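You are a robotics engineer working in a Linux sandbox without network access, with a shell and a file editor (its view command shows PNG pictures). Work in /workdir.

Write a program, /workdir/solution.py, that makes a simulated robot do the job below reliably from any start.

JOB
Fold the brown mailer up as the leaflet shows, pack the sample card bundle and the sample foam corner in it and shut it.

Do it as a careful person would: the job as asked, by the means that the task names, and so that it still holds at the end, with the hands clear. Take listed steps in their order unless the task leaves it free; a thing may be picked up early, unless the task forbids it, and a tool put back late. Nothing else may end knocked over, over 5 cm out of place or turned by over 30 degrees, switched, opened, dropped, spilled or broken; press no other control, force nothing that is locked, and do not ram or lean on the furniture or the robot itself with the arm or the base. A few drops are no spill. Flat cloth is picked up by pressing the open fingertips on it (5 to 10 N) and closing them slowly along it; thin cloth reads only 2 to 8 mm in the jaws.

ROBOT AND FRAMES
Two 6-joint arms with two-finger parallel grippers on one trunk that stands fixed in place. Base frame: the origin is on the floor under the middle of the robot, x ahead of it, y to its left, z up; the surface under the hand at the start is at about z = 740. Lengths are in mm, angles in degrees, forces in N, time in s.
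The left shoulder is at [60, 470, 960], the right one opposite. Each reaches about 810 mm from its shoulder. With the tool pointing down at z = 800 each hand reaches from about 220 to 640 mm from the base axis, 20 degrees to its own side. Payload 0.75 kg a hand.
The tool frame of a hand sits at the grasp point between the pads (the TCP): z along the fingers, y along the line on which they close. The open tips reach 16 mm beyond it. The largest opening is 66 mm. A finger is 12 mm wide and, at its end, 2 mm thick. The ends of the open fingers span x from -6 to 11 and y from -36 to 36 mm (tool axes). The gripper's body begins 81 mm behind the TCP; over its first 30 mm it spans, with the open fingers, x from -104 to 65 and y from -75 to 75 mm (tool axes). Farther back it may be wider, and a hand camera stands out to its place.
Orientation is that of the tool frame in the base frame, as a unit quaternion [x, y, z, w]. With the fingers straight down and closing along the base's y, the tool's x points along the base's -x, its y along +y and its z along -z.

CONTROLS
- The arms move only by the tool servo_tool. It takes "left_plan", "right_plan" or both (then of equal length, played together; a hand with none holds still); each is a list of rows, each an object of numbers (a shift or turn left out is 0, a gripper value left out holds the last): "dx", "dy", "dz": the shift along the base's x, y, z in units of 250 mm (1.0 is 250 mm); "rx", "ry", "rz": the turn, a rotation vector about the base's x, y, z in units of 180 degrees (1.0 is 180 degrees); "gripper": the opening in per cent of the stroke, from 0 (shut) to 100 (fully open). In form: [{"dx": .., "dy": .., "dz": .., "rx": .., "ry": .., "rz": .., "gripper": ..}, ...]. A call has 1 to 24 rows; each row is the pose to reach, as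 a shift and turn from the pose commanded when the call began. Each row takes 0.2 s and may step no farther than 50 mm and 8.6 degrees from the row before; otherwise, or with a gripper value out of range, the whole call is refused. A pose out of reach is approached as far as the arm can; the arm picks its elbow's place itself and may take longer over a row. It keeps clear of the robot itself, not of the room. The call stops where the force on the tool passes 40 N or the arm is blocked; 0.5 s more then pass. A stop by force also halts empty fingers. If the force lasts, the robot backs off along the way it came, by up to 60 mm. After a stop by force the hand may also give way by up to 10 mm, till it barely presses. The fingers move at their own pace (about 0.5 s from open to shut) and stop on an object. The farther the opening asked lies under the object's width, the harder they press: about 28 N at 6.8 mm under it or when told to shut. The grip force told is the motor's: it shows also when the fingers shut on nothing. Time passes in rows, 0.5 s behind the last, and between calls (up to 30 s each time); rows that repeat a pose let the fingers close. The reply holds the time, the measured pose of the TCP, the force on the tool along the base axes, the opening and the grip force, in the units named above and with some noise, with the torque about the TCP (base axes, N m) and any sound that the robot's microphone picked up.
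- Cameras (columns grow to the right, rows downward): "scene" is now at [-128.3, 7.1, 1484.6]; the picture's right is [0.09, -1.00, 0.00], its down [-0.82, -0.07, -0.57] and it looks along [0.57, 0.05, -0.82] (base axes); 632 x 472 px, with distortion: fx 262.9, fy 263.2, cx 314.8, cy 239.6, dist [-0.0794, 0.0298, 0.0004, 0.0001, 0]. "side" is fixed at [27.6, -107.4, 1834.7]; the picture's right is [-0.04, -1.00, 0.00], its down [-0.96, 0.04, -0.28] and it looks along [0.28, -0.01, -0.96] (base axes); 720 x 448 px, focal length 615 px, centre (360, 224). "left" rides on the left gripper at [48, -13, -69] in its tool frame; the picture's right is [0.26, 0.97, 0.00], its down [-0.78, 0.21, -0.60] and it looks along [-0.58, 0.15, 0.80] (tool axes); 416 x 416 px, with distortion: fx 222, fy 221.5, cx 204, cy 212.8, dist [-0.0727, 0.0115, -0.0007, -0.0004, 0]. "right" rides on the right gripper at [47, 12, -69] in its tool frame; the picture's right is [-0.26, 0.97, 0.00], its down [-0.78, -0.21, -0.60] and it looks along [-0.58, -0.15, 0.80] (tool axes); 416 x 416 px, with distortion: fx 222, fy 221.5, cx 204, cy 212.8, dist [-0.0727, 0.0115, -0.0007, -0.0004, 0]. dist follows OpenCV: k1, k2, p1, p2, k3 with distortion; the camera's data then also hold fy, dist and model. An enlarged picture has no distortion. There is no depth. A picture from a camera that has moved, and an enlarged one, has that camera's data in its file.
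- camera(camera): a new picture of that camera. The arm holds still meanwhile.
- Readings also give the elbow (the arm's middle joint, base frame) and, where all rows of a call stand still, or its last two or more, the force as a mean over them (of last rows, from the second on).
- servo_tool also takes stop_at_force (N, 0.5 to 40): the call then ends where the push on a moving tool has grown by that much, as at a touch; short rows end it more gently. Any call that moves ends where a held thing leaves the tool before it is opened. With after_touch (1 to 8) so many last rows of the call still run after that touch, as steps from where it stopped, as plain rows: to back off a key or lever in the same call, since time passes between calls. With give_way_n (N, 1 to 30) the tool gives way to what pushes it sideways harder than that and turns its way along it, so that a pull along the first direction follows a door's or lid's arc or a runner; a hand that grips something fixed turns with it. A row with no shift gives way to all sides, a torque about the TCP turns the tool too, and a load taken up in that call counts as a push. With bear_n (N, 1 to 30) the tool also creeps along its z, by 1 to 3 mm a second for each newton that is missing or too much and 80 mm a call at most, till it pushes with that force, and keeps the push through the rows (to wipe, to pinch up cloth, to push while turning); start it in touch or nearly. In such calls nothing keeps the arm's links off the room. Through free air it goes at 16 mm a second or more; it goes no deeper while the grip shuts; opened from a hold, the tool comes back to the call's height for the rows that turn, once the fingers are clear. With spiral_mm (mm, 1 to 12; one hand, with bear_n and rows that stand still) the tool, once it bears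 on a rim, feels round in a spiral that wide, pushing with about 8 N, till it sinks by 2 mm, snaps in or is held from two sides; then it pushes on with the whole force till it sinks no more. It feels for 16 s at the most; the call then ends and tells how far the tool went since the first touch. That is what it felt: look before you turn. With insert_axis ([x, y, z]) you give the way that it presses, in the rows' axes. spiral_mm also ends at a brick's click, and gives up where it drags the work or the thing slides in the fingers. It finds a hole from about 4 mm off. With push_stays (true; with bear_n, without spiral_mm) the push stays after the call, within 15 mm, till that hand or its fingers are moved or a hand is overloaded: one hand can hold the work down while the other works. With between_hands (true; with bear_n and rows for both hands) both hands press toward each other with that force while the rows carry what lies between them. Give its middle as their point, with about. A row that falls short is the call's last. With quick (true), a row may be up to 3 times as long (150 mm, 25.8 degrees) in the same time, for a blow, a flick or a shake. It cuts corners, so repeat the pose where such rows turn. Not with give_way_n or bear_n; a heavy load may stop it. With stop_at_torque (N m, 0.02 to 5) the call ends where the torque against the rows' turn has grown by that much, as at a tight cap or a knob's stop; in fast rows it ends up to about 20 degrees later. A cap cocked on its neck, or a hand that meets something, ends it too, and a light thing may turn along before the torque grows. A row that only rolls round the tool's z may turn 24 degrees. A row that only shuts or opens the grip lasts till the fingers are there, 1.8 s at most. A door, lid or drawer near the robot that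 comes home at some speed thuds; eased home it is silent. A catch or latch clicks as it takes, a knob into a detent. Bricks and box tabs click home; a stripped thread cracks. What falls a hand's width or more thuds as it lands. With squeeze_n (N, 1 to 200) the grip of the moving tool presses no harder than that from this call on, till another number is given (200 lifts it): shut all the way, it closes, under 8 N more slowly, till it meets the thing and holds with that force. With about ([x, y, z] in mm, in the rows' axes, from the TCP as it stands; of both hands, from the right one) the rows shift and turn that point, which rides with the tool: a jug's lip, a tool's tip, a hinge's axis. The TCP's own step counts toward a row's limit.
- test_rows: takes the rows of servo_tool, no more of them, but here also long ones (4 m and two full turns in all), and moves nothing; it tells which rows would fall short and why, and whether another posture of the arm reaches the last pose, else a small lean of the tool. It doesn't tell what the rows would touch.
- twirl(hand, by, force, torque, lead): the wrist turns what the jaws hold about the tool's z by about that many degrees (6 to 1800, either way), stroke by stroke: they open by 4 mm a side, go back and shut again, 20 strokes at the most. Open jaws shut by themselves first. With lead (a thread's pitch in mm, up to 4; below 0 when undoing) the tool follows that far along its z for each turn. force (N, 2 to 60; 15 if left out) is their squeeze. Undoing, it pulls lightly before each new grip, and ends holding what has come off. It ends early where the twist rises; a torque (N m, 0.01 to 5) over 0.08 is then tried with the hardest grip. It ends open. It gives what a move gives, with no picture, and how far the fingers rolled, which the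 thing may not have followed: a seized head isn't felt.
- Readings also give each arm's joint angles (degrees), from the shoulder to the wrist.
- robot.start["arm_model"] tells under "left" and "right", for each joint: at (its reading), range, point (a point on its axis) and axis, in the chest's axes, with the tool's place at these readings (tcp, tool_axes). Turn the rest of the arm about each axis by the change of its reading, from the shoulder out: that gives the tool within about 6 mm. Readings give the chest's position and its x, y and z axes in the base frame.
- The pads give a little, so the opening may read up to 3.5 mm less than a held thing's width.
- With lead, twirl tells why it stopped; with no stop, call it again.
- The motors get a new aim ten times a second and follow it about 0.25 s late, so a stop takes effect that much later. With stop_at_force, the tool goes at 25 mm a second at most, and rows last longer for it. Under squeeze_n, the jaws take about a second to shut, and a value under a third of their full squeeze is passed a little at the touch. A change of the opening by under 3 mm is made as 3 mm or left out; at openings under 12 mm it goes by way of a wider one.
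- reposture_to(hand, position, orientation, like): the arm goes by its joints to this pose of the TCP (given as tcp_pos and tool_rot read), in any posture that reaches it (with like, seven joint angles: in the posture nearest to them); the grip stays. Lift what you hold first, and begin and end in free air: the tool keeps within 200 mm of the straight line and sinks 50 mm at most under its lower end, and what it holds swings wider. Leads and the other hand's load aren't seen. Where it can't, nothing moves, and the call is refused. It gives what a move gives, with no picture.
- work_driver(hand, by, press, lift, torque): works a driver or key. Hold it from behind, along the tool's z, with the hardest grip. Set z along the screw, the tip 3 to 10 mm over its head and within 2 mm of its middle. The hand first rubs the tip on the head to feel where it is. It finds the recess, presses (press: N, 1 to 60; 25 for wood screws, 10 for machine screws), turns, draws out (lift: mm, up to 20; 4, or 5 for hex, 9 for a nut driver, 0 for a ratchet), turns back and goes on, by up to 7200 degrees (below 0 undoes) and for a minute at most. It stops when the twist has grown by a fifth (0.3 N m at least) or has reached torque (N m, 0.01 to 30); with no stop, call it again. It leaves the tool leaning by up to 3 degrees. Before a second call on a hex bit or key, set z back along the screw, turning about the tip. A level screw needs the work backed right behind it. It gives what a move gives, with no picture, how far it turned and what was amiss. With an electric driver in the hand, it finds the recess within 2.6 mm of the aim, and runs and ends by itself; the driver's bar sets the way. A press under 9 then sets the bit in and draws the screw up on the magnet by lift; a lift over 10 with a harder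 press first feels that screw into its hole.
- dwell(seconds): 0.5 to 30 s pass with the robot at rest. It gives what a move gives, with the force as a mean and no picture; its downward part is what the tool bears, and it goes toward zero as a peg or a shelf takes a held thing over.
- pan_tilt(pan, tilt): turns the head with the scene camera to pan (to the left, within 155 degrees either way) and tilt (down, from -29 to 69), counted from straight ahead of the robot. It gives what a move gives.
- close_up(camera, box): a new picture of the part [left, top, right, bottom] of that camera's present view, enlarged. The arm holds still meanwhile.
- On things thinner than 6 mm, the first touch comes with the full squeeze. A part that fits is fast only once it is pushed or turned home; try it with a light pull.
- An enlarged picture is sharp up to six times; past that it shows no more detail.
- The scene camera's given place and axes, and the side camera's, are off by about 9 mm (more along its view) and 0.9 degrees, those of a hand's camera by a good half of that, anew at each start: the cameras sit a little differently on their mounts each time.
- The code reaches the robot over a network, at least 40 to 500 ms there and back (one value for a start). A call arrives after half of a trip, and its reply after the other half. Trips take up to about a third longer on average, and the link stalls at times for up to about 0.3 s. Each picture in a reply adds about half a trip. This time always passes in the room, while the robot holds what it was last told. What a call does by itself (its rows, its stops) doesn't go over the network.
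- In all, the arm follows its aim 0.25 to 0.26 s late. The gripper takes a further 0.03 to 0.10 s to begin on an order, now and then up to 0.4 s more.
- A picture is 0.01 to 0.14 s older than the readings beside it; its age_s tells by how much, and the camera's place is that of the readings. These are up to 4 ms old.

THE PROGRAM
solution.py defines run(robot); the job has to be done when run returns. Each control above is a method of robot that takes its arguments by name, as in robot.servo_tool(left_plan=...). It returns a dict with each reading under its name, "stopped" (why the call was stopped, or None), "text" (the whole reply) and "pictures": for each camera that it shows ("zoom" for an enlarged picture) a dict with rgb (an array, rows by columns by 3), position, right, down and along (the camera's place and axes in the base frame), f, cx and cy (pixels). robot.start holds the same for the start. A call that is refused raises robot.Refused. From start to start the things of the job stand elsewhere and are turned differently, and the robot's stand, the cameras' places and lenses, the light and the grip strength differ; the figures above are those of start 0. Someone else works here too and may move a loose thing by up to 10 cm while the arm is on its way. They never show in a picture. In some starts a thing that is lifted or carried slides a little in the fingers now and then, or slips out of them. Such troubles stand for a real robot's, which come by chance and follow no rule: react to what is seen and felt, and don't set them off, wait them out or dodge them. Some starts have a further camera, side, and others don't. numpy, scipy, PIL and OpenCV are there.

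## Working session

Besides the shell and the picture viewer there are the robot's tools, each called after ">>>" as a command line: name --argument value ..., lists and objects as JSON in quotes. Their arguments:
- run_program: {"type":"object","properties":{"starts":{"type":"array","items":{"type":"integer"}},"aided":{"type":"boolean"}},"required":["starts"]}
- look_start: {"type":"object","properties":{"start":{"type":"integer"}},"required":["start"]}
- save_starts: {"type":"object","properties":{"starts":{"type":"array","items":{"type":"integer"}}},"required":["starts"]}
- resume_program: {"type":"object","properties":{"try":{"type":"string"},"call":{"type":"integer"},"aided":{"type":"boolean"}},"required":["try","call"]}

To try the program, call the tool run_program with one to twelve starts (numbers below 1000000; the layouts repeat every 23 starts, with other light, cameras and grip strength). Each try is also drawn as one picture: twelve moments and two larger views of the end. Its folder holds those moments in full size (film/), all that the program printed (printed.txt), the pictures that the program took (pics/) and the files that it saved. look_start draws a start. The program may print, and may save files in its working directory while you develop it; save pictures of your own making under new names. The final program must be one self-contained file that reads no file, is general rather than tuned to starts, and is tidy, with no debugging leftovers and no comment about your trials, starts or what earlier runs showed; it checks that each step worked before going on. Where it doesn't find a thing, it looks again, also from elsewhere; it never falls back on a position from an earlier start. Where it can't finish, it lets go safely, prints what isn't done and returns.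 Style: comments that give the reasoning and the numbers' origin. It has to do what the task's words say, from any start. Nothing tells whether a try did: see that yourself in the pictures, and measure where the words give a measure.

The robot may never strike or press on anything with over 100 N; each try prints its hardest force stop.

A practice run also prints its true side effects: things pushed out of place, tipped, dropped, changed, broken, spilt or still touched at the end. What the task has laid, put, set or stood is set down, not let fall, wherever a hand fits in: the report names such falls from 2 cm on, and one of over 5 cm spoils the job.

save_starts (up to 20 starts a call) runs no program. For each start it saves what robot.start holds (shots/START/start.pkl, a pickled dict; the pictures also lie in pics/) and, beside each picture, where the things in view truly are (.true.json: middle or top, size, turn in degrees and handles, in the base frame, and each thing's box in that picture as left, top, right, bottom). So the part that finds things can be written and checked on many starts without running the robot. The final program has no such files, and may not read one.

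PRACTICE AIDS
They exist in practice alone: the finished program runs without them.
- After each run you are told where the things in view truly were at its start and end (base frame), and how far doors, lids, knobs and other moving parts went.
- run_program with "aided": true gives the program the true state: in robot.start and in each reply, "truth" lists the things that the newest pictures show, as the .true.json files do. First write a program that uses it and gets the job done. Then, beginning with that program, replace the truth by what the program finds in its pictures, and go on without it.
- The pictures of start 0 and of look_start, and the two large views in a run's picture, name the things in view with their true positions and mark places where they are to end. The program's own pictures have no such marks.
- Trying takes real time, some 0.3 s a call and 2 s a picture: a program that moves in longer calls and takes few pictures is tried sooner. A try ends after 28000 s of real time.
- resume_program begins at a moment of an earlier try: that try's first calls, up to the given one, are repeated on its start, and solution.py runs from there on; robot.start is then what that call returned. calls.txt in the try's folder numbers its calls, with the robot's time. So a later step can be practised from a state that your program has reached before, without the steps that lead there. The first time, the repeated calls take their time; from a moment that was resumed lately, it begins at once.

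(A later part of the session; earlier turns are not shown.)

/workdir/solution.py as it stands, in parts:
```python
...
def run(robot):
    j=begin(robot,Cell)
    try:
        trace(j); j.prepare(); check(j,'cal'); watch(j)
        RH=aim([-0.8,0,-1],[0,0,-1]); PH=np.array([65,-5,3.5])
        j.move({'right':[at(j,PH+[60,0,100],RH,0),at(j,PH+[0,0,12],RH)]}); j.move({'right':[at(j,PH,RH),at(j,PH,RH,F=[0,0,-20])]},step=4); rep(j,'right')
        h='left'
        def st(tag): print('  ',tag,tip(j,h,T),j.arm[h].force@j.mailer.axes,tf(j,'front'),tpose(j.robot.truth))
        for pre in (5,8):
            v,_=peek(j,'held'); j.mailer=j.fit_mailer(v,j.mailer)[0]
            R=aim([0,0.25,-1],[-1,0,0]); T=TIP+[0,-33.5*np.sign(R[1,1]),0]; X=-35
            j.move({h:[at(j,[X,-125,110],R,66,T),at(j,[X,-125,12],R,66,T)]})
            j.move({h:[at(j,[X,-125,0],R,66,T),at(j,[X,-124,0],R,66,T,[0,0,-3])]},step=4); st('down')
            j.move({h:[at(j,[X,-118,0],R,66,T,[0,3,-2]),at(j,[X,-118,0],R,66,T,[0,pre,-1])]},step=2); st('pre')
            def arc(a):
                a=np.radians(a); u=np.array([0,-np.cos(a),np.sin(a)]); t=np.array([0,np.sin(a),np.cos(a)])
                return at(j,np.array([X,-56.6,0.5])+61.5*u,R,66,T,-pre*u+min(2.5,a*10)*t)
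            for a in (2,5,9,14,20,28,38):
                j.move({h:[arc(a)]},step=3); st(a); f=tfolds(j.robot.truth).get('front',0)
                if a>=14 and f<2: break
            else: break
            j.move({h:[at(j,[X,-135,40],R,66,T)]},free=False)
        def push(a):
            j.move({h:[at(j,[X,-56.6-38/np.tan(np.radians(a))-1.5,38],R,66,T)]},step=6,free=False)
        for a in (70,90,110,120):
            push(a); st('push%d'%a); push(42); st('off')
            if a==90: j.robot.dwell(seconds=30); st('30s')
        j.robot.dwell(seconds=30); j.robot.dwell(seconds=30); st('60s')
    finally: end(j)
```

```bash
cd /workdir; cat src/a_geom.py src/b_model.py src/d_arm.py
```

```text
import cv2
import numpy as np
from scipy.optimize import least_squares
from scipy.spatial.transform import Rotation

HANDS = ('left', 'right')
SIDE = {'left': -1, 'right': 1}      # sign of the mailer's X on that hand's side
OTHER = {'left': 'right', 'right': 'left'}
# All work is done in the base frame lowered onto the table top.
TABLE = np.array([0.0, 0.0, 740.0])


class Failed(Exception):
    """A step could not be done; the text says which."""


def unit(v):
    v = np.asarray(v, float)
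    return v / np.linalg.norm(v)


def spin(vector):
    """Rotation matrix of a rotation vector in radians."""
    return cv2.Rodrigues(np.asarray(vector, float))[0]


def rot(axis, degrees):
    return spin(unit(axis) * np.radians(degrees))


def turn_between(R0, R1):
    return Rotation.from_matrix(R1 @ R0.T).as_rotvec()


def yawed(degrees):
    return rot([0, 0, 1], degrees)


def aim(fingers, camera):
    """Tool orientation with the fingers along one direction and the camera side (+x) toward another."""
    z = unit(fingers)
    y = unit(np.cross(z, camera))
    return np.c_[np.cross(y, z), y, z]


def wrap(degrees, period=360):
    return (degrees + period / 2) % period - period / 2


# ---------------------------------------------------------------- the mailer
# Mailer frame: origin under the middle of the base, X along it to the right, Y toward the lid.
BOARD = 3.0
HALF_X, HALF_Y = 93.2, 56.6          # creases of the side walls and of the front and back wall


def make_panels():
    """The flat blank's panels: parent, crease and outline in mm; 'cut' lists the free edges."""
    panels = {}

    def add(name, parent, crease, outward, outline, cut):
        panels[name] = dict(parent=parent, crease=np.array([*crease, BOARD / 2]),
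                            axis=np.cross([*outward, 0], [0, 0, 1.0]), outline=np.array(outline, float), cut=cut)

    def arc(x, y, r, first, last, n):
        return [(x + r * np.cos(a), y + r * np.sin(a)) for a in np.radians(np.linspace(first, last, n))]

    add('base', None, (0, 0), (1, 0), [(-93.2, -56.6), (93.2, -56.6), (93.2, 56.6), (-93.2, 56.6)], [])
    add('front', 'base', (0, -56.6), (0, -1),
        [(-90, -56.6), (-90, -119)] + arc(0, -119, 11, 180, 0, 5) + [(90, -119), (90, -56.6)], range(1, 7))
    add('back', 'base', (0, 56.6), (0, 1), [(90, 56.6), (90, 119.5), (-90, 119.5), (-90, 56.6)], [])
    add('lid', 'back', (0, 119.5), (0, 1), [(82, 119.5), (82, 229), (-82, 229), (-82, 119.5)], [])
    add('flap', 'lid', (0, 229), (0, 1),
        [(78, 229)] + arc(58, 267, 20, 0, 90, 4) + arc(-58, 267, 20, 90, 180, 4) + [(-78, 229)], range(9))
    for hand, s in SIDE.items():
        def add_side(name, parent, x, outline, cut):
            add(f'{hand} {name}', parent, (s * x, 0), (s, 0), [(s * a, b) for a, b in outline], cut)

        add_side('outer', 'base', 93.2, [(93.2, -58), (156.3, -58), (156.3, 58), (93.2, 58)], [0, 2])
        add_side('top', f'{hand} outer', 156.3, [(156.3, -54), (163.1, -54), (163.1, 54), (156.3, 54)], [])
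        add_side('inner', f'{hand} top', 163.1,
                 [(163.1, -54)] + [(225.4, y) for y in (-51, -42, -18, 18, 42, 51)] + [(163.1, 54)], [0, 1, 3, 5, 6])
        for t, wall in ((-1, 'front'), (1, 'back')):
            add_side(f'{wall} ear', wall, 90,
                     [(90, t * 59.5), (143, t * 59.5), (143, t * 101), (118, t * 115), (90, t * 117)], range(4))
        add_side('wing', 'lid', 82,
                 [(82, 121.5), (100, 126), (116, 136), (129, 151), (137, 168), (137, 203), (82, 223)], range(6))
    return panels


PANELS = make_panels()


class Mailer:
    """Where the mailer lies and how far each crease is folded (degrees, inward)."""

    def __init__(self, x, y, yaw, folds=None):
        self.x, self.y, self.yaw = x, y, yaw
        self.folds = {name: 0.0 for name in PANELS if name != 'base'} | (folds or {})

    def but(self, folds=None):
        return Mailer(self.x, self.y, self.yaw, self.folds | (folds or {}))

    @property
    def axes(self):
        return yawed(self.yaw)

    def world(self, point):
        return np.asarray(point, float) @ self.axes.T + [self.x, self.y, 0]

    def local(self, point):
        return (np.asarray(point, float) - [self.x, self.y, 0]) @ self.axes

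    def placed(self):
        """For each panel the rotation and shift that carry it from the flat blank into the room."""
        out = {'base': (self.axes, np.array([self.x, self.y, 0.0]))}
        for name, fold in self.folds.items():
            panel = PANELS[name]
            R, t = out[panel['parent']]
            Q = spin(panel['axis'] * np.radians(fold))
            out[name] = (R @ Q, t + R @ (panel['crease'] - Q @ panel['crease']))
        return out

    def on(self, name, x, y):
        """Mailer-frame place of the point of a panel that lies at x, y in the flat blank."""
        R, t = self.placed()[name]
        return self.local(R @ [x, y, BOARD / 2] + t)


# ---------------------------------------------------------------- the arms
JOINTS = [0, 1, 3, 4, 5, 6]          # the third of the seven readings is a fixed joint
OPEN = 66.0
TIP = np.array([2.5, 0.0, 16.0])     # middle between the finger ends, in the tool frame
# The soft joints: degrees of give for each N m, and the usual size of three causes of lag with how much they vary:
# a constant, a sag for each N m of gravity, and friction (which at the shoulder grows with the load).
GIVE = np.radians([0.75, 0.26, 0.27, 0.7, 0.55, 0.7])
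USUAL_LAG = np.radians([[0, 0, 0.25], [0.35, 0.09, 0.6], [0, 0.19, 0.55], [0, 0.4, 0.23], [0, 0.3, 0.25], [0, 0, 0.38]])
LAG_SPREAD = np.radians([0.3, 0.05, 0.12])
LAG_NOISE = np.radians(0.25)


class Way:
    """A pose of the TCP to pass through, the opening (None keeps it) and the force to exert there."""

    def __init__(self, p, R, opening=None, push=(0, 0, 0)):
        self.p, self.R, self.opening, self.push = np.asarray(p, float), R, opening, np.asarray(push, float)


class Arm:
    """One arm's kinematics, the errors of its readings, and how its soft joints lag behind their command."""

    def __init__(self, hand, start):
        model, chest = start['arm_model'][hand], np.array(start['chest position']) - TABLE
        self.hand = hand
        self.rest = np.radians(np.array(model['at'])[JOINTS])
        self.limits = np.radians(np.array(model['range'])[JOINTS])
        self.points = np.array(model['point'])[JOINTS] + chest
        self.axes = np.array([unit(a) for a in np.array(model['axis'])[JOINTS]])
        self.tcp = np.array(model['tcp']) + chest
        self.tool = Rotation.from_matrix(np.array(model['tool_axes']).T).as_matrix()
        self.errors = np.zeros(18)       # joint zeros; shift and turn of the arm's foot; the same of its camera
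        self.lag_terms, self.lag_doubt = USUAL_LAG.copy(), np.array([np.diag(LAG_SPREAD ** 2)] * 6)
        self.read(start)
        self.wanted, self.command, self.heading = self.q, self.q, np.zeros(6)
        self.opening, self.push = OPEN, np.zeros(3)

    def read(self, reply):
        self.q = np.radians(np.array(reply[self.hand + '_joint angles'])[JOINTS])
        self.force = np.array(reply[self.hand + '_force'])
        self.width = reply[self.hand + '_gripper_width']

    def chain(self, q):
        """TCP, tool axes, joint places and joint axes as the robot itself reckons them."""
        R, t, points, axes = np.eye(3), np.zeros(3), [], []
        for point, axis, angle in zip(self.points, self.axes, q - self.rest):
            points.append(R @ point + t)
            axes.append(R @ axis)
            Q = spin(axis * angle)
            R, t = R @ Q, t + R @ (point - Q @ point)
        return R @ self.tcp + t, R @ self.tool, np.array(points), np.array(axes)

    def pose(self, q=None, errors=None):
        """The true TCP and tool axes at these joint readings."""
        errors = self.errors if errors is None else errors
        p, R = self.chain((self.q if q is None else q) + errors[:6])[:2]
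        Q = spin(errors[9:12])
        return self.points[1] + errors[6:9] + Q @ (p - self.points[1]), Q @ R

    def solve(self, p, R, q):
        """Joint readings near q for a true pose, or None where it is out of reach."""
        for _ in range(40):
            p1, R1 = self.pose(q)
            miss = np.r_[p - p1, 200 * turn_between(R1, R)]      # 200 mm: from the wrist to the TCP
            if np.abs(miss).max() < 0.05:
                return q if ((q > self.limits[:, 0]) & (q < self.limits[:, 1])).all() else None
            tcp, _, points, axes = self.chain(q + self.errors[:6])
            J = np.r_[np.cross(axes, tcp - points).T, 200 * axes.T]
            step = np.linalg.solve(J.T @ J + 4 * np.eye(6), J.T @ miss)
            q = q + step * min(1, 0.4 / np.abs(step).max())
        return None

    def load(self, q):
        """Gravity's torque on the joints, from rough link masses (kg); only its change with posture matters."""
        p, R, points, axes = self.chain(q)
        masses = ((0.8, 1, 0.3 * points[1] + 0.7 * points[2]), (0.55, 2, 0.4 * points[2] + 0.6 * points[3]),
                  (0.4, 3, 0.4 * points[3] + 0.6 * points[4]), (0.85, 5, p - 110 * R[:, 2]))
        torque = np.zeros(6)
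        for mass, last, centre in masses:
            torque[:last + 1] += mass * (axes * np.cross(centre - points, [0, 0, -0.00981])).sum(1)[:last + 1]
        return torque

    def lag_causes(self, q, heading):
        load = self.load(q)
        return np.c_[np.ones(6), load, -heading * [1, 0.08 + 0.142 * abs(load[1]), 1, 1, 1, 1]]

    def lag(self, q, heading):
        """Reading minus command in free air, for joints that last moved in the given senses."""
        return (self.lag_terms * self.lag_causes(q, heading)).sum(1)

    def learn(self, joints):
        """Refines the lag terms of these joints with the lag now read (a Kalman update)."""
        causes, surprise = self.lag_causes(self.q, self.heading), self.q - self.command - self.lag(self.q, self.heading)
        for k in np.flatnonzero(joints):
            gain = self.lag_doubt[k] @ causes[k] / (causes[k] @ self.lag_doubt[k] @ causes[k] + LAG_NOISE ** 2)
            self.lag_terms[k] += gain * np.clip(surprise[k], -3 * LAG_NOISE, 3 * LAG_NOISE)
            self.lag_doubt[k] -= np.outer(gain, causes[k] @ self.lag_doubt[k])

    def lead(self, q, push):
        """How far the joints must be commanded beyond q for the fingertips to exert a force."""
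        p, R, points, axes = self.chain(q)
        return GIVE * (np.cross(axes, p + R @ TIP - points) @ push) / 1000


def between(pose0, pose1, step, turn):
    """Evenly spaced poses after pose0 up to pose1, at most step mm and turn degrees apart."""
    (p0, R0), (p1, R1) = pose0, pose1
    v = turn_between(R0, R1)
    n = int(max(1, np.ceil(np.linalg.norm(p1 - p0) / step), np.ceil(np.degrees(np.linalg.norm(v)) / turn)))
    return [(p0 + (p1 - p0) * i / n, spin(v * i / n) @ R0) for i in range(1, n + 1)]


class Arms:
    """Moves both arms along true poses; each joint is commanded ahead by its sag and friction."""

    def __init__(self, robot):
        self.robot = robot
        self.arm = {hand: Arm(hand, robot.start) for hand in HANDS}
        self.reply = robot.start

    def take(self, reply):
        self.reply = reply
        for arm in self.arm.values():
            arm.read(reply)
        return reply

    def reposture(self, hand, p, R):
        """Goes to a pose as the robot reads it; after this the command is known in absolute terms."""
        arm = self.arm[hand]
        self.take(self.robot.reposture_to(hand=hand, position=(p + TABLE).tolist(),
                                          orientation=Rotation.from_matrix(R).as_quat().tolist()))
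        errors, arm.errors = arm.errors, np.zeros(18)
        arm.command, arm.wanted = arm.solve(p, R, arm.q), arm.q
        arm.errors = errors
        if arm.command is None:
            raise Failed(f'the {hand} arm does not reach its resting place')

    def play(self, commands, **options):
        """Sends lists of (joint command, opening); returns False if the robot stopped on the way."""
        rows = {}
        for hand, path in commands.items():
            arm, rows[hand] = self.arm[hand], []
            last = arm.chain(arm.command)[:2]
            for q, opening in path:
                pose = arm.chain(q)[:2]
                rows[hand] += [(step, q, opening) for step in between(last, pose, 49, 8.5)]
                last = pose
        count = max(map(len, rows.values()))
        begin = {hand: self.arm[hand].chain(self.arm[hand].command)[:2] for hand in rows}
        for first in range(0, count, 24):
            plans = {}
            for hand, path in rows.items():
                arm, (p0, R0), plan = self.arm[hand], begin[hand], []
                for i in range(first, min(count, first + 24)):
                    (p, R), arm.command, opening = path[min(i, len(path) - 1)]
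                    values = np.r_[(p - p0) / 250, turn_between(R0, R) / np.pi]
                    plan.append(dict(zip(('dx', 'dy', 'dz', 'rx', 'ry', 'rz'), values.tolist())))
                    if opening is not None:
                        plan[-1]['gripper'], arm.opening = float(100 * opening / OPEN), opening
                plans[hand + '_plan'], begin[hand] = plan, (p, R)
            if self.take(self.robot.servo_tool(**plans, **options))['stopped']:
                for hand in rows:
                    arm = self.arm[hand]
                    arm.wanted, arm.command, arm.push = arm.q, arm.q, np.zeros(3)     # a stop resets the command
                return False
        return True

    def move(self, ways, step=40, turn=7, free=True, **options):
        """Moves hands through lists of Ways, in rows of step mm and turn degrees; free says that nothing is touched."""
        commands, ends = {}, {}
        for hand, way in ways.items():
            arm, commands[hand] = self.arm[hand], []
            q, heading, push, run = arm.wanted, arm.heading, arm.push, np.zeros(6)
            last, goal = arm.pose(q), q + arm.lead(q, push)
            for point in way:
                poses = between(last, (point.p, point.R), step, turn)
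                for pose, force in zip(poses, np.linspace(push, point.push, len(poses) + 1)[1:]):
                    q = arm.solve(*pose, q)
                    if q is None:
                        raise Failed(f'the {hand} arm does not reach {np.round(pose[0] + TABLE)}')
                    change = q + arm.lead(q, force) - goal
                    goal = goal + change
                    heading = np.clip(heading + change / np.radians(0.08), -1, 1)
                    run = np.where(run * change >= 0, run, 0) + change
                    commands[hand].append((goal - arm.lag(q, heading), point.opening))
                last, push = (point.p, point.R), point.push
            ends[hand] = q, heading, push, run
        if not self.play(commands, **options):
            return False
        for hand, (q, heading, push, run) in ends.items():
            arm = self.arm[hand]
            arm.wanted, arm.heading, arm.push = q, heading, push
            if free and not push.any():
                # Only a joint that has run clear of its sticking range tells anything about its lag.
                arm.learn(np.abs(run) > np.radians(0.7))
        return True
```

```bash
cd /workdir; cat src/c_vision.py src/e_find.py src/f_cell.py
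```

```text
# ---------------------------------------------------------------- pictures
class View:
    """A picture with its camera, and maps of how brown and how bright it is and of where the robot is."""

    def __init__(self, picture):
        self.data = picture
        self.position = picture['position'] - TABLE
        self.axes = Rotation.from_matrix(np.c_[picture['right'], picture['down'], picture['along']]).as_matrix()
        self.rgb = cv2.GaussianBlur(picture['rgb'].astype(np.float32), (0, 0), 0.7)
        self.size = np.array(self.rgb.shape[1::-1])
        self.bright = self.rgb.sum(2)
        self.brown = (self.rgb[..., 0] - self.rgb[..., 2]) / (self.bright + 60)
        # The robot is black or dark grey; the opening spares the board's thin dark edges.
        dark = (self.bright < 130) | ((self.bright < 260) & (np.ptp(self.rgb, axis=2) < 0.04 * self.bright + 3))
        kernel = np.ones((5, 5), np.uint8)
        self.robot = cv2.dilate(cv2.morphologyEx(dark.astype(np.uint8), cv2.MORPH_OPEN, kernel), kernel).astype(np.float32)

    def moved(self, change):
        """The same picture with its camera shifted by change[:3] and turned by change[3:]."""
        return self.at(self.position + change[:3], spin(change[3:]) @ self.axes)

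    def at(self, position, axes):
        view = object.__new__(View)
        view.__dict__.update(self.__dict__, position=position, axes=axes)
        return view

    def project(self, points):
        d = (np.asarray(points, float) - self.position) @ self.axes
        depth = np.maximum(d[..., 2], 0.4 * np.linalg.norm(d, axis=-1))     # keeps what is behind out of the picture
        x, y = d[..., 0] / depth, d[..., 1] / depth
        if 'dist' in self.data:
            k1, k2, p1, p2, k3 = self.data['dist']
            r2 = x * x + y * y
            gain = 1 + r2 * (k1 + r2 * (k2 + r2 * k3))
            x, y = (x * gain + 2 * p1 * x * y + p2 * (r2 + 2 * x * x),
                    y * gain + 2 * p2 * x * y + p1 * (r2 + 2 * y * y))
        f = self.data['f']
        return np.stack([self.data['cx'] + f * x, self.data['cy'] + self.data.get('fy', f) * y], -1)

    def inside(self, pixels):
        return ((pixels > 2) & (pixels < self.size - 3)).all(-1)


def sample(image, pixels):
    pixels = pixels.astype(np.float32)
    return cv2.remap(image, pixels[..., 0], pixels[..., 1], cv2.INTER_LINEAR, borderMode=cv2.BORDER_REPLICATE)


def make_edges(spacing=4.0):
    """Points along all panel edges: panel number, place in the flat blank, outward direction, is it a cut edge."""
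    rows = []
    for number, panel in enumerate(PANELS.values()):
        corners = panel['outline']
        sense = np.sign(cv2.contourArea(corners.astype(np.float32), True))
        for i, (a, b) in enumerate(zip(corners, np.roll(corners, -1, 0))):
            along, count = unit(b - a), max(1, int(np.linalg.norm(b - a) / spacing))
            for part in (np.arange(count) + 0.5) / count:
                rows.append([number, *(a + part * (b - a)), BOARD / 2, sense * along[1], -sense * along[0], 0, i in panel['cut']])
    rows = np.array(rows, float)
    return rows[:, 0].astype(int), rows[:, 1:4], rows[:, 4:7], rows[:, 7] > 0


EDGE_PANEL, EDGE_PLACE, EDGE_OUTWARD, EDGE_CUT = make_edges()


def edge_points(mailer, eye):
    """The edge points in the room, on the face of the board that is turned to the eye, and their directions."""
    placed = list(mailer.placed().values())
    R = np.array([p[0] for p in placed])[EDGE_PANEL]
    points = np.einsum('nij,nj->ni', R, EDGE_PLACE) + np.array([p[1] for p in placed])[EDGE_PANEL]
    normal = R[:, :, 2] * np.sign(((eye - points) * R[:, :, 2]).sum(1))[:, None]
    return points + normal * BOARD / 2, np.einsum('nij,nj->ni', R, EDGE_OUTWARD), normal


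def first_hit(mailer, eye, points):
    """For the rays from the eye through the points: the first panel met (or -1), and how far beyond the point."""
    rays = points - eye
    nearest, panel_hit = np.full(len(points), np.inf), np.full(len(points), -1)
    for number, (name, (R, t)) in enumerate(mailer.placed().items()):
        origin, d = (eye - t) @ R, rays @ R
        reach = (BOARD / 2 - origin[2]) / np.where(np.abs(d[:, 2]) < 1e-9, 1e-9, d[:, 2])
        x, y = (origin[:2] + reach[:, None] * d[:, :2]).T[..., None]
        a = PANELS[name]['outline']
        b = np.roll(a, -1, 0)
        crossing = ((a[:, 1] > y) != (b[:, 1] > y)) & (x < a[:, 0] + (y - a[:, 1]) * (b[:, 0] - a[:, 0]) / (b[:, 1] - a[:, 1] + 1e-9))
        hit = (crossing.sum(1) % 2 == 1) & (reach > 0) & (reach < nearest)
        nearest[hit], panel_hit[hit] = reach[hit], number
    return panel_hit, (nearest - 1) * np.linalg.norm(rays, axis=1)


def seen_edges(view, mailer):
    """The edge points that the view should show: numbers, pixels, outward picture directions, is it the outline."""
    points, outward, normal = edge_points(mailer, view.position)
    pixels = view.project(points)
    along = view.project(points + np.cross(normal, outward)) - pixels
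    across = np.c_[along[:, 1], -along[:, 0]] / (np.linalg.norm(along, axis=1, keepdims=True) + 1e-9)
    across *= np.sign(((view.project(points + outward) - pixels) * across).sum(1))[:, None]
    ray = points - view.position
    ray /= np.linalg.norm(ray, axis=1, keepdims=True)
    aside = across @ view.axes[:, :2].T
    front, depth = first_hit(mailer, view.position, points - 2 * outward)
    visible = view.inside(pixels) & ((front == EDGE_PANEL) | (depth > -3)) & (np.abs((ray * normal).sum(1)) > 0.06)
    behind = first_hit(mailer, view.position, points + 5 * aside)[0]
    chosen = np.flatnonzero(visible & (np.linalg.norm(along, axis=1) > 0.05))
    return chosen, pixels[chosen], across[chosen], behind[chosen] < 0


def find_outline(view, pixels, across, reach):
    """Looks across the expected outline, up to reach pixels, for the step from brown to not brown."""
    steps = np.arange(-reach - 1.5, reach + 1.6, 0.5)
    line = pixels[:, None] + across[:, None] * steps[:, None]
    brown = sample(view.brown, line)
    free = (sample(view.robot, line) < 0.1) & view.inside(line)
    fall, steps = (brown[:, :-6] - brown[:, 6:]) * free[:, 3:-3], steps[3:-3]
    best = (np.minimum(fall, 0.25) * (1 - 0.3 * np.abs(steps) / reach) + 0.1 * fall).argmax(1).clip(2, len(steps) - 3)
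    near = np.take_along_axis(fall, best[:, None] + np.arange(-2, 3), 1)
    weight = near.clip(0) ** 4 + 1e-12
    offset = steps[best] + 0.5 * weight @ np.arange(-2, 3) / weight.sum(1)
    found = (near[:, 2] > 0.07) & (near[:, 0] > 0) & (near[:, 4] > 0)
    return pixels + across * offset[:, None], found, free[:, len(steps) // 2 + 3]


def fit_outline(scene, spread, reaches):
    """Fits parameters so that the model's outline lies on the pictured one.

    scene(parameters) gives the view and the mailer; spread is how far each parameter may be expected to be from
    zero. Returns the parameters, their information matrix, the number of outline points that agree, and their share.
    """
    spread = np.asarray(spread, float)
    x, prior = np.zeros(len(spread)), np.diag(spread ** -2)
    for reach in reaches:
        view, mailer = scene(x)
        chosen, pixels, across, outline = seen_edges(view, mailer)
        if outline.sum() < 10:
            return x, prior, 0, 0.0
        target, found, free = find_outline(view, pixels[outline], across[outline], reach)
        chosen, target, across = chosen[outline][found], target[found], across[outline][found]

        def misses(parameters):
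            v, m = scene(parameters)
            return ((v.project(edge_points(m, v.position)[0][chosen]) - target) * across).sum(1)

        miss = misses(x)
        slope = np.stack([(misses(x + d) - miss) / d.sum() for d in np.diag(spread / 100)], 1)
        step = np.zeros(len(x))
        for k in range(5):
            # Cauchy weights with a shrinking scale: stray matches count less and less.
            scale = max(reach / (2 + 2 * k), 0.6)
            weight = 0.25 / (scale ** 2 + (miss + slope @ step) ** 2)
            information = slope.T @ (slope * weight[:, None]) + prior
            step = -np.linalg.solve(information, slope.T @ (weight * miss) + prior @ x)
        x = x + step
    agree = int((np.abs(miss + slope @ step) < 1.5).sum())
    return x, information, agree, agree / max(free.sum(), agree, 1)


# ---------------------------------------------------------------- finding things
def table_map(view, image, xs, ys, height=0.0):
    """An image of the view laid out on a level plane: rows follow xs, columns follow ys."""
    grid = np.stack([*np.meshgrid(xs, ys, indexing='ij'), np.full((len(xs), len(ys)), height)], -1)
    pixels = view.project(grid)
    return sample(image, pixels) * (view.inside(pixels) if image.ndim == 2 else view.inside(pixels)[..., None])


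def search_blank(view):
    """Coarse place of the flat blank: its shape is slid and turned over a map of brown (+1) and table (-1)."""
    cell, half = 4.0, 76
    xs, ys = np.arange(-200, 1000, cell), np.arange(-750, 750, cell)
    evidence = np.clip((view.brown - 0.02) / 0.05, -1, 1) * (1 - view.robot)
    evidence = table_map(view, evidence.astype(np.float32), xs, ys)
    evidence[(xs < 200) | (xs > 720)] = 0            # the robot's deck hides the near part; the wall is beyond
    best = (-np.inf, None)
    for yaw in range(-180, 180, 4):
        shape = np.zeros((2 * half + 1, 2 * half + 1), np.float32)
        for panel in PANELS.values():
            corners = panel['outline'] @ yawed(yaw)[:2, :2].T / cell + half
            cv2.fillPoly(shape, [np.round(corners[:, ::-1]).astype(np.int32)], 1.0)
        _, score, _, (column, row) = cv2.minMaxLoc(cv2.matchTemplate(evidence, shape, cv2.TM_CCORR))
        if score > best[0]:
            best = (score, Mailer(xs[row + half], ys[column + half], yaw))
    return best[1]


def finger_corner(side, width):
    """The corner of a finger end that stands out farthest in the hand's picture, in the tool frame."""
    return np.array([6.5, side * (width / 2 + 0.9), 17.3])


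def find_finger_corner(view, guess, side):
    """The outermost point of the black finger near the expected pixel."""
    (x, y), half = np.round(guess).astype(int), 36
    patch = cv2.resize(view.bright[y - half:y + half, x - half:x + half], None, fx=4, fy=4)
    dark = (patch < 0.45 * np.percentile(patch, [5, 75]).sum()).astype(np.uint8)
    count, labels, stats, _ = cv2.connectedComponentsWithStats(dark)
    if count < 2:
        return guess
    rows, columns = np.nonzero(labels == 1 + stats[1:, cv2.CC_STAT_AREA].argmax())
    i = (-rows - side * 0.5 * columns).argmax()
    return (np.array([columns[i], rows[i]]) + 0.5) / 4 - 0.5 + [x - half, y - half]


# ---------------------------------------------------------------- the work cell
DOWN = aim([0, 0, -1], [-1, 0, 0])
REST = {'left': np.array([300.0, 400, 210]), 'right': np.array([300.0, -400, 210])}
# Hand poses for calibrating: lean of the fingers forward and inward, turn about the vertical, distance of the camera.
# None leans straight away from the shoulder, where the wrist would be singular.
SURVEY = ((0.0, 0.0, -20, 290), (0.5, -0.2, -50, 230), (0.3, -0.3, -100, 250), (0.0, 0.0, -90, 210), (-0.25, 0.3, -70, 280),
          (-0.3, 0.6, 10, 270), (-0.4, 0.6, 60, 230), (0.1, 0.2, 100, 260), (0.0, 0.2, 40, 220), (0.2, 0.1, -10, 240))


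class Cell(Arms):
    """The arms together with the cameras and what is known of the mailer."""

    def __init__(self, robot):
        super().__init__(robot)
        self.overview = View(robot.start['pictures']['scene'])
        self.scene_error = np.zeros(6)
        self.mailer = None

    def picture(self, camera):
        return View(self.robot.camera(camera=camera)['pictures'][camera])

    def close_up(self, points):
        """An enlarged scene picture that holds the given points."""
        pixels = self.overview.moved(self.scene_error).project(points)
        size = self.overview.size
        half = np.minimum(size / 2, size * max(((np.ptp(pixels, axis=0) / 2 + 8) / size).max(), 1 / 12))
        middle = np.clip((pixels.min(0) + pixels.max(0)) / 2, half, size - half)
        box = [int(v) for v in (*(middle - half), *(middle + half))]
        return View(self.robot.close_up(camera='scene', box=box)['pictures']['zoom']).moved(self.scene_error)

    def mailer_view(self, mailer):
        return self.close_up(edge_points(mailer, self.overview.position)[0])

    def fit_mailer(self, view, guess, folds=None, slack=10.0):
        """Fits the place, and the creases in folds (name: expected error in degrees), to a view."""
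        folds = folds or {}

        def changed(x):
            return Mailer(guess.x + x[0], guess.y + x[1], guess.yaw + x[2],
                          guess.folds | {name: guess.folds[name] + d for name, d in zip(folds, x[3:])})

        scale = view.data['f'] / np.linalg.norm(view.position - guess.world([0, 0, 0]))     # pixels per mm
        reaches = [max(4, round(slack * scale * k)) for k in (2, 2, 1.2, 0.7)] + [4, 4]
        x, _, count, share = fit_outline(lambda x: (view, changed(x)), [slack, slack, slack / 3, *folds.values()], reaches)
        return changed(x), count, share

    def find_blank(self):
        guess = search_blank(self.picture('scene').moved(self.scene_error))
        view = self.mailer_view(guess)
        blank = self.fit_mailer(view, guess)[0]
        _, _, count, share = self.fit_camera(view, blank)
        return (blank, view) if count > 120 and share > 0.6 else (None, None)

    @staticmethod
    def fit_camera(view, blank):
        return fit_outline(lambda x: (view.moved(x), blank), [12] * 3 + [0.02] * 3, (30, 30, 20, 12, 8, 5, 4))

    def survey_poses(self, hand, blank):
        """Hand poses from which the hand's camera looks at the blank."""
        s = -SIDE[hand]
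        for forward, inward, yaw, distance in SURVEY:
            R = aim([forward, -s * inward, -1], yawed(s * yaw) @ [-1, 0, 0])
            target = np.array([min(blank.x + 40, 390), blank.y + s * 50, 0])
            p = target - R @ (distance * unit([-0.58, 0.15 * s, 0.8]) + [48, -13 * s, -69])
            # Stay above the deck's edge, short of the leaflet and within easy reach.
            yield np.array([np.clip(p[0], 250, 370), s * np.clip(s * p[1], -20, 400), max(p[2], 115)]), R

    def survey(self, hand, blank):
        """Pictures of the blank from many postures; each gives the true pose of the camera relative to the blank."""
        arm, fixes, corners = self.arm[hand], [], []
        for p, R in self.survey_poses(hand, blank):
            if arm.solve(p, R, arm.wanted) is None:
                continue
            self.move({hand: [Way(p, R, OPEN)]}, step=48, turn=8)
            view = self.picture(hand)
            p, R = arm.pose()
            mount = view.at((view.position - p) @ R, R.T @ view.axes)
            corners.append([find_finger_corner(view, mount.project(finger_corner(side, arm.width)), side) for side in (-1, 1)])
            x, information, count, share = fit_outline(lambda x: (view.moved(x), blank), [20] * 3 + [0.06] * 3,
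                                                       (35, 35, 30, 20, 12, 8, 5, 4))
            if count > 60 and share > 0.6:
                # Play in the joints adds about 0.5 mm and 0.1 degrees to the fit's own uncertainty.
                doubt = np.linalg.inv(information) + np.diag([0.5] * 3 + [0.002] * 3) ** 2
                fixes.append((arm.q, view.moved(x), np.linalg.cholesky(np.linalg.inv(doubt)).T))
        self.move({hand: [Way(REST[hand], DOWN, OPEN)]}, step=48, turn=8)
        return fixes, mount, np.median(corners, 0), arm.width

    def calibrate(self):
        """Finds the errors of both arms and of the scene camera, with the flat blank as the gauge."""
        blank, view = self.find_blank()
        if blank is None:
            return False
        for arm in self.arm.values():
            arm.errors = np.zeros(18)
        surveys = {hand: self.survey(hand, blank) for hand in HANDS}
        again = self.find_blank()[0]
        if (again is None or np.hypot(again.x - blank.x, again.y - blank.y) > 2 or abs(wrap(again.yaw - blank.yaw)) > 1
                or min(len(s[0]) for s in surveys.values()) < 5):
            return False
        # Expected sizes: joint zeros, the arm's foot, the camera's mount; then the blank's place and the table's height.
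        sizes = np.r_[np.radians([1, 1, 1, 2.5, 2.5, 2.5]), [4] * 3, np.radians([0.3] * 3), [4] * 3, np.radians([0.35] * 3)]
        sizes = np.r_[sizes, sizes, 20, 20, 10, 0.03]

        def misses(x):
            out, pivot, Q = [x / sizes], blank.world([0, 0, 0]), spin([0, 0, x[39]])
            for hand, errors in zip(HANDS, (x[:18], x[18:36])):
                fixes, mount, corners, width = surveys[hand]
                mount = mount.moved(errors[12:])
                out.append((mount.project([finger_corner(side, width) for side in (-1, 1)]) - corners).ravel() / 0.8)
                for q, seen, weight in fixes:
                    p, R = self.arm[hand].pose(q, errors)
                    position = pivot + x[36:39] + Q @ (seen.position - pivot)
                    out.append(weight @ np.r_[p + R @ mount.position - position, turn_between(Q @ seen.axes, R @ mount.axes)])
            return np.concatenate(out)

        x = least_squares(misses, np.zeros(40), x_scale=sizes, loss='soft_l1', f_scale=2).x
        for hand, errors in zip(HANDS, (x[:18], x[18:36])):
            errors[8] -= x[38]
            self.arm[hand].errors, self.arm[hand].mount = errors, surveys[hand][1].moved(errors[12:])
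        self.mailer = Mailer(blank.x + x[36], blank.y + x[37], blank.yaw + np.degrees(x[39]))
        change = self.fit_camera(view, self.mailer)[0]
        self.scene_error = np.r_[self.scene_error[:3] + change[:3],
                                 turn_between(np.eye(3), spin(change[3:]) @ spin(self.scene_error[3:]))]
        return True

    def prepare(self):
        for hand in HANDS:
            self.reposture(hand, REST[hand], DOWN)
        if not any(self.calibrate() for _ in range(3)):
            raise Failed('the flat mailer was not found')
```

```bash
cd /workdir; cat dev/lib.py dev/devjob.py dev/dry.py dev/coll.py dev/vis.py dev/show.py; ls runs | tail -8; ls runs/023*
```

```text
import glob,pickle,sys,time
for _f in sorted(glob.glob('/workdir/src/*.py')): exec(compile(open(_f).read(),_f,'exec'))
np.set_printoptions(precision=1,suppress=True,linewidth=200)
from lib import *
import os
SHORT={'front wall':'front','back wall':'back','lid':'lid','tuck flap':'flap'}
for _h in HANDS: SHORT.update({_h+' outer wall':_h+' outer',_h+' wall top':_h+' top',_h+' inner wall':_h+' inner',_h+' front ear':_h+' front ear',_h+' back ear':_h+' back ear',_h+' lid wing':_h+' wing'})
def tfolds(truth): return {SHORT[t['name'][13:]]:t['now'] for t in truth or [] if 'now' in t}
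def tpose(truth):
    for t in truth or []:
        if t['name']=='brown mailer': return t['centre'][:2]+[t['yaw'],t['tilt']]
def ab(n): return ''.join(w[0] for w in n.split()) if ' ' in n else n
def fs(f,lim=1.5): return ' '.join('%s=%.0f'%(ab(k),v) for k,v in sorted(f.items()) if abs(v)>lim)
class Rec:
    def __init__(s,robot): s.robot=robot; s.start=robot.start; s.log=[]; s.n=0; s.truth=None; s.job=None; s.tag=''; s.Refused=robot.Refused
    def __getattr__(s,name):
        f=getattr(s.robot,name)
        def call(**kw):
            r=f(**kw); s.n+=1
            if r.get('stopped'): print('STOP',s.n,r['stopped'])
            if 'sound' in r.get('text','').lower() or 'click' in r.get('text','').lower(): print('HEARD',s.n,[l for l in r['text'].split('\n') if 'sound' in l.lower() or 'click' in l.lower()])
            for c,p in (r.get('pictures') or {}).items():
                if name not in('camera','close_up'): continue
                s.truth=r.get('truth'); p=dict(p); p['truth']=s.truth; p['tag']=s.tag; p['n']=s.n; p['state']={k:v for k,v in s.job.reply.items() if k not in('pictures','text','truth','arm_model')}
                j=s.job; p['scene_error']=j.scene_error; p['mailer']=j.mailer and (j.mailer.x,j.mailer.y,j.mailer.yaw,dict(j.mailer.folds)); p['errors']={h:j.arm[h].errors for h in HANDS}
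                s.log.append((kw.get('camera')+('_zoom' if c=='zoom' else ''),p))
            return r
        return call
def begin(robot,cls,ck=None):
    rec=Rec(robot)
    if ck:
        d=pickle.load(open(ck,'rb')); j=object.__new__(cls); j.__dict__.update(d['job']); j.robot=rec; rec.n=d['n']; j.reply=d['reply']
    else: j=cls(rec)
    rec.job=j; return j
def check(j,name):
    if getattr(j,'dry',0): return
    d={k:v for k,v in j.__dict__.items() if k not in('robot','reply','play','move')}
    pickle.dump(dict(job=d,n=j.robot.n,reply={k:v for k,v in j.reply.items() if k!='pictures'}),open('ck_%s.pkl'%name,'wb')); print('CK',name,j.robot.n)
def end(j): pickle.dump(j.robot.log,open('log.pkl','wb'))
def peek(j,tag,P=None,rad=150):
    j.robot.tag=tag
    if P is None: v=j.mailer_view(j.mailer)
    else: v=j.close_up(j.mailer.world(np.array(P)+rad*np.array([[1,0,0],[-1,0,0],[0,1,0],[0,-1,0]])))
    j.robot.tag=''; f=tfolds(j.robot.truth); print(tag,'|',fs(f),tpose(j.robot.truth)); return v,f
def tip(j,h,t=TIP): p,R=j.arm[h].pose(); return j.mailer.local(p+R@t)
def rep(j,h,tag='',t=TIP):
    a=j.arm[h]; p,R=a.pose(a.wanted); print(tag,h[0],'want',j.mailer.local(p+R@t),'at',tip(j,h,t),'F',a.force@j.mailer.axes)
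def at(j,P,R,g=None,t=TIP,F=(0,0,0)):
    R=j.mailer.axes@R; return Way(j.mailer.world(P)-R@t,R,g,j.mailer.axes@F)
class Dry:
    start=None; Refused=Exception
    def dwell(s,**k): return s.job.reply
def dry(j):
    def play(commands,**o):
        for h,p in commands.items():
            a=j.arm[h]; a.command=p[-1][0]; a.q=a.command+a.lag(a.command,0)
            for q,g in p:
                if g is not None: a.opening=a.width=g
            P,R=a.pose(); z=min((P+R@(TIP+[0,s*a.opening/2,0]))[2] for s in(-1,1)); a.force=np.array([0,0,3*max(0,2-z)])
        return True
    for a in j.arm.values(): a.lag_terms=a.lag_terms*0; a.learn=lambda k:0; a.lead=lambda q,p:0*q
    j.play=play; j.close_up=lambda *a,**k:None; j.picture=lambda *a,**k:None; j.mailer_view=lambda *a,**k:None
    j.fit_mailer=lambda v,g,*a,**k:(g,300,1.0); j.robot.robot.job=j; j.dry=True
_begin=begin
def begin(robot,cls,ck=None):
    if isinstance(robot,Dry) and not ck:
        robot.start=pickle.load(open('/workdir/shots/12/start.pkl','rb')); j=_begin(robot,cls); j.mailer=Mailer(*eval(os.environ.get('M','387,130,-88')))
        for h,a in j.arm.items(): a.q=a.wanted=a.command=a.solve(REST[h],DOWN,a.q)
        j.prepare=lambda:None
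    else: j=_begin(robot,cls,ck)
    if isinstance(robot,Dry): dry(j)
    return j

def trace(j):
    move=j.move; j.robot.moves=[]
    def wrapped(ways,**o):
        q0={h:j.arm[h].q for h in ways}; ok=move(ways,**o)
        for h in ways:
            a=j.arm[h]; p,R,pts,ax=a.chain(a.q)
            j.robot.moves.append(dict(h=h,q=a.q,q0=q0[h],qc=a.command,want=a.wanted,s=a.heading,g=a.load(a.q),F=a.force,T=np.array(j.reply.get(h+'_wrist_torque',[0,0,0])),free=o.get('free',True),J=np.r_[np.cross(ax,p-pts).T,ax.T],R=R,tag=j.robot.tag,n=j.robot.n))
        return ok
    j.move=wrapped
def end(j):
    pickle.dump(j.robot.log,open('log.pkl','wb')); pickle.dump(j.robot.__dict__.get('moves',[]),open('moves.pkl','wb'))
import sys,os,runpy; sys.path.insert(0,'/workdir/dev')
import devjob
os.makedirs('/tmp/dry',exist_ok=True); os.chdir('/tmp/dry')
runpy.run_path('/workdir/solution.py')['run'](devjob.Dry())
from lib import *
from scipy.spatial import cKDTree
def boxpts(x,y,z,s=12):
    g=[np.linspace(a,b,max(2,int(abs(b-a)/s)+2)) for a,b in (x,y,z)]; P=np.stack(np.meshgrid(*g,indexing='ij'),-1).reshape(-1,3)
    lo,hi=P.min(0),P.max(0); return P[((P==lo)|(P==hi)).any(1)]
def hand_cloud(hand,g):
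    parts={}
    for s,n in ((-1,'f-'),(1,'f+')):
        P=[]
        for d in list(range(0,74,5))+[85,97]:
            w=5.5+0.32*min(d,73)
            P+=[[2.5+x,s*(g/2+y),16-d] for x in np.linspace(-w,w,3+int(w/6)) for y in (0.087*min(d,73),min(1.8+0.43*d,27))]
        parts[n]=np.array(P)
    cy=13*SIDE[hand]
    parts['rail']=boxpts((-25,25),(-77,77),(-110,-81)); parts['cam']=boxpts((30,68),(cy-18,cy+18),(-105,-62))
    parts['d405']=boxpts((-104,-25),(-23,23),(-150,-95)); parts['wrist']=boxpts((-30,30),(-30,30),(-220,-110),18)
    return parts
def cloud(arm,q,g):
    p,R=arm.pose(q); parts={k:p+v@R.T for k,v in hand_cloud(arm.hand,g).items()}
    _,_,pts,_=arm.chain(q); a,b=pts[2],pts[4]; u=unit(b-a); v=unit(np.cross(u,[0,0.1,1])); w=np.cross(u,v)
    parts['forearm']=np.array([a+(b-a)*t+32*(np.cos(k)*v+np.sin(k)*w) for t in np.linspace(0,1,14) for k in np.arange(0,6.2,0.8)])
    return parts
def boxdist(P,lo,hi):
    d=np.maximum(np.array(lo)-P,P-np.array(hi)); return np.where((d<0).all(1),d.max(1),np.linalg.norm(d.clip(0),axis=1))
def panel_dist(m,P,names=None):
    out={}
    for n,(R,t) in m.placed().items():
        if names and n not in names: continue
        L=(P-t)@R; o=PANELS[n]['outline']; near=(L[:,:2]>o.min(0)-25).all(1)&(L[:,:2]<o.max(0)+25).all(1)&(abs(L[:,2])<25)
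        if not near.any(): continue
        c=o.astype(np.float32); d=np.array([max(0,-cv2.pointPolygonTest(c,(float(x),float(y)),True)) for x,y in L[near,:2]])
        out[n]=np.hypot(d,L[near,2]-1.5).min()-1.5
    return out
def audit(j,qs,gs,panels=False):
    C={h:cloud(j.arm[h],qs[h],gs[h]) for h in HANDS}; out={}
    A={h:np.vstack(list(C[h].values())) for h in HANDS}; N={h:np.concatenate([[k]*len(v) for k,v in C[h].items()]) for h in HANDS}
    d,i=cKDTree(A['left']).query(A['right']); k=d.argmin(); out['arms']=(d[k],N['left'][i[k]]+'/'+N['right'][k],18)
    for h in HANDS:
        d=boxdist(A[h],[-400,-605,-100],[185,605,93]); out[h[0]+' deck']=(d.min(),N[h][d.argmin()],10)
        d=boxdist(A[h],[495,-700,-100],[900,110,265]); out[h[0]+' leaflet']=(d.min(),N[h][d.argmin()],10)
        k=~np.isin(N[h],['f-','f+']); out[h[0]+' table']=(A[h][k,2].min(),N[h][k][A[h][k,2].argmin()],12)
        out[h[0]+' q5']=(abs(np.degrees(qs[h][4])),'',14); a=j.arm[h]
        lim=np.degrees(np.minimum(qs[h]-a.limits[:,0],a.limits[:,1]-qs[h])); out[h[0]+' lim']=(lim.min(),'j%d'%lim.argmin(),8)
        out[h[0]+' reach']=(np.degrees(np.radians(168.7)-qs[h][2]),'',22)
        if panels and j.mailer:
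            for part,P in C[h].items():
                if panels=='body' and part in('f-','f+'): continue
                for n,d in panel_dist(j.mailer,P).items(): out['%s %s:%s'%(h[0],part,n)]=(d,'',6)
    return out
def watch(j,panels='body'):
    play=j.play
    def wrapped(commands,**o):
        worst={}; gs={h:j.arm[h].opening for h in HANDS}
        for i in range(max(map(len,commands.values()))):
            qs={h:j.arm[h].q for h in HANDS}
            for h,p in commands.items():
                q,g=p[min(i,len(p)-1)]; qs[h]=q+j.arm[h].lag(q,0); gs[h]=gs[h] if g is None else g
            for k,v in audit(j,qs,gs,panels).items():
                if v[0]<v[2] and (k=='arms' or k[0] in [h[0] for h in commands]) and v[0]<worst.get(k,(1e9,))[0]: worst[k]=v
        s=' '.join('%s=%.0f%s;'%(k,v[0],v[1] and '('+v[1]+')') for k,v in worst.items())
        if s and s!=getattr(watch,'last',''): print('   !',*[('%s:%d'%(f.name,f.lineno)) for f in __import__('traceback').extract_stack() if f.name not in('wrapped','move') and 'workdir' in f.filename and 'dev' not in f.filename][-2:],s)
        watch.last=s
        return play(commands,**o)
    j.play=wrapped
class Mock:
    Refused=Exception
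    def __init__(s,st=12): s.start=pickle.load(open('/workdir/shots/%d/start.pkl'%st,'rb'))
def mock(cls,m,st=12):
    j=cls(Mock(st)); j.mailer=m
    for h,a in j.arm.items(): a.q=a.wanted=a.command=a.solve(REST[h],DOWN,a.q)
    def play(commands,**o):
        for h,p in commands.items():
            a=j.arm[h]; a.q=a.command=p[-1][0]
            for q,g in p:
                if g is not None: a.opening=a.width=g
        return True
    j.play=play; return j
from devjob import *
from show import *
def load(a): return pickle.load(open(rundir(a)+'/log.pkl','rb'))
def draw(view,m,sc=1.0,allp=True):
    im=cv2.resize(view.data['rgb'],None,fx=sc,fy=sc,interpolation=cv2.INTER_AREA if sc<1 else cv2.INTER_CUBIC)
    ch,px,ac,ol=seen_edges(view,m)
    for u,o in zip(px,ol):
        if o or allp: cv2.circle(im,tuple(map(int,(u+.5)*sc)),1,(255,0,0) if o else (0,160,0),-1)
    return im
def offline(st=12):
    class R: start=pickle.load(open('/workdir/shots/%d/start.pkl'%st,'rb'))
    return Cell(R)
import sys,glob,pickle,numpy as np,cv2
sys.path.insert(0,'/workdir')
from mont import *
def last(): return sorted(glob.glob('/workdir/runs/*'),key=lambda p:int(p.split('/')[-1].split('_')[0]))[-1]
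def rundir(a):
    if a=='-': return last()
    n,_,s=str(a).partition(':'); return sorted(glob.glob('/workdir/runs/%03d_start%s'%(int(n),s or '*')))[0]
if __name__=='__main__':
    d=rundir(sys.argv[1]); L=pickle.load(open(d+'/log.pkl','rb'))
    cols=int(sys.argv[2]); sc=float(sys.argv[3]); idx=eval(sys.argv[4]) if len(sys.argv)>4 else range(len(L))
    idx=[i for i in idx if i<len(L)]
    ims=[cv2.resize(L[i][1]['rgb'],None,fx=sc,fy=sc,interpolation=cv2.INTER_AREA) for i in idx]
    mont(ims,cols,'/workdir/v/a.png',[f"{i} {L[i][1].get('tag','')}" for i in idx]); print(d,len(L))
017_start12
018_start12
019_start12
020_start12
021_start12
022_start12
023_start16
023_start7
runs/023_start16:
calls.txt
film
film.png
log.pkl
moves.pkl
pics
printed.txt
solution.py

runs/023_start7:
calls.txt
film
film.png
log.pkl
moves.pkl
pics
printed.txt
solution.py
```

```bash
cd /workdir; sed -i 's/-heading \* \[1, 0.08 + 0.142 \* abs(load\[1\]), 1, 1, 1, 1\]/-heading * np.array([1, 0.08 + 0.142 * abs(load[1]), 1, 1, 1, 1])/' src/d_arm.py; python3 dev/dry.py 2>&1 | tail -30
```

```text
   ! run:18 l deck=7(rail);
   down [ -35. -124.   -0.] [0.  0.  5.6] nan None
   pre [ -35. -118.   -0.] [0.  0.  5.6] nan None
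   2 [ -35.  -118.1    2.6] [0. 0. 0.] nan None
   5 [ -35.  -117.9    5.9] [0. 0. 0.] nan None
   9 [ -35.  -117.4   10.1] [0. 0. 0.] nan None
   14 [ -35.  -116.3   15.4] [0. 0. 0.] nan None
held |  None
   ! run:17 l deck=10(rail);
   ! run:18 l deck=7(rail);
   down [ -35. -124.   -0.] [0.  0.  5.6] nan None
   pre [ -35. -118.   -0.] [0.  0.  5.6] nan None
   2 [ -35.  -118.1    2.6] [0. 0. 0.] nan None
   5 [ -35.  -117.9    5.9] [0. 0. 0.] nan None
   9 [ -35.  -117.4   10.1] [0. 0. 0.] nan None
   14 [ -35.  -116.3   15.4] [0. 0. 0.] nan None
   ! run:31 push:29 arms=16(d405/d405);
   push70 [-35.  -71.9  38. ] [0. 0. 0.] nan None
   off [ -35.  -100.3   38. ] [0. 0. 0.] nan None
   ! run:31 push:29 arms=4(d405/d405);
   push90 [-35.  -58.1  38. ] [0. 0. 0.] nan None
   ! run:31 push:29 arms=8(d405/d405);
   off [ -35.  -100.3   38. ] [0. 0. 0.] nan None
   30s [ -35.  -100.3   38. ] [0. 0. 0.] nan None
   ! run:31 push:29 arms=2(d405/d405);
   push110 [-35.  -44.3  38. ] [0. 0. 0.] nan None
   off [ -35.  -100.3   38. ] [0. 0. 0.] nan None
   push120 [-35.  -36.2  38. ] [0. 0. 0.] nan None
   off [ -35.  -100.3   38. ] [0. 0. 0.] nan None
   60s [ -35.  -100.3   38. ] [0. 0. 0.] nan None
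```

View /workdir/start0/pics/000_scene.png

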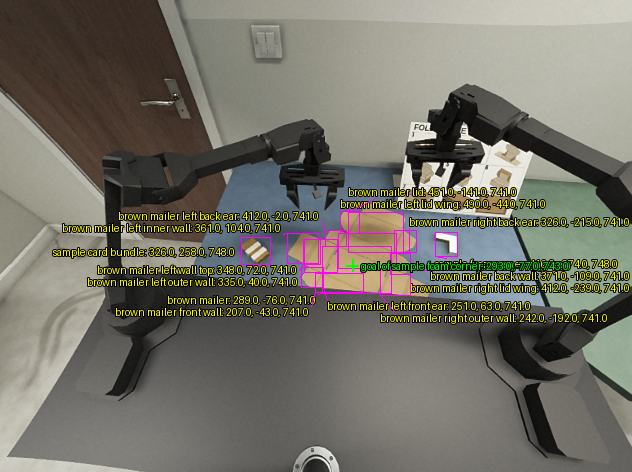

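```bash
cd /workdir; sed -i 's/RH=aim(\[-0.8,0,-1\],\[0,0,-1\]); PH=np.array(\[65,-5,3.5\])/RH=aim([-0.85,0,-1],[0,0,-1]); PH=np.array([65,-15,3.5])/; s/; X=-35/; X=-52/' solution.py; python3 dev/dry.py 2>&1 | grep '!'
```

```text
   ! run:17 l deck=9(rail);
   ! run:18 l deck=6(rail);
   ! run:19 l deck=9(rail);
   ! run:17 l deck=9(rail);
   ! run:18 l deck=6(rail);
   ! run:19 l deck=9(rail);
   ! run:31 push:29 arms=7(d405/d405);
   ! run:31 push:29 arms=12(d405/d405);
   ! run:31 push:29 arms=4(d405/d405);
   ! run:31 push:29 arms=2(d405/d405);
```

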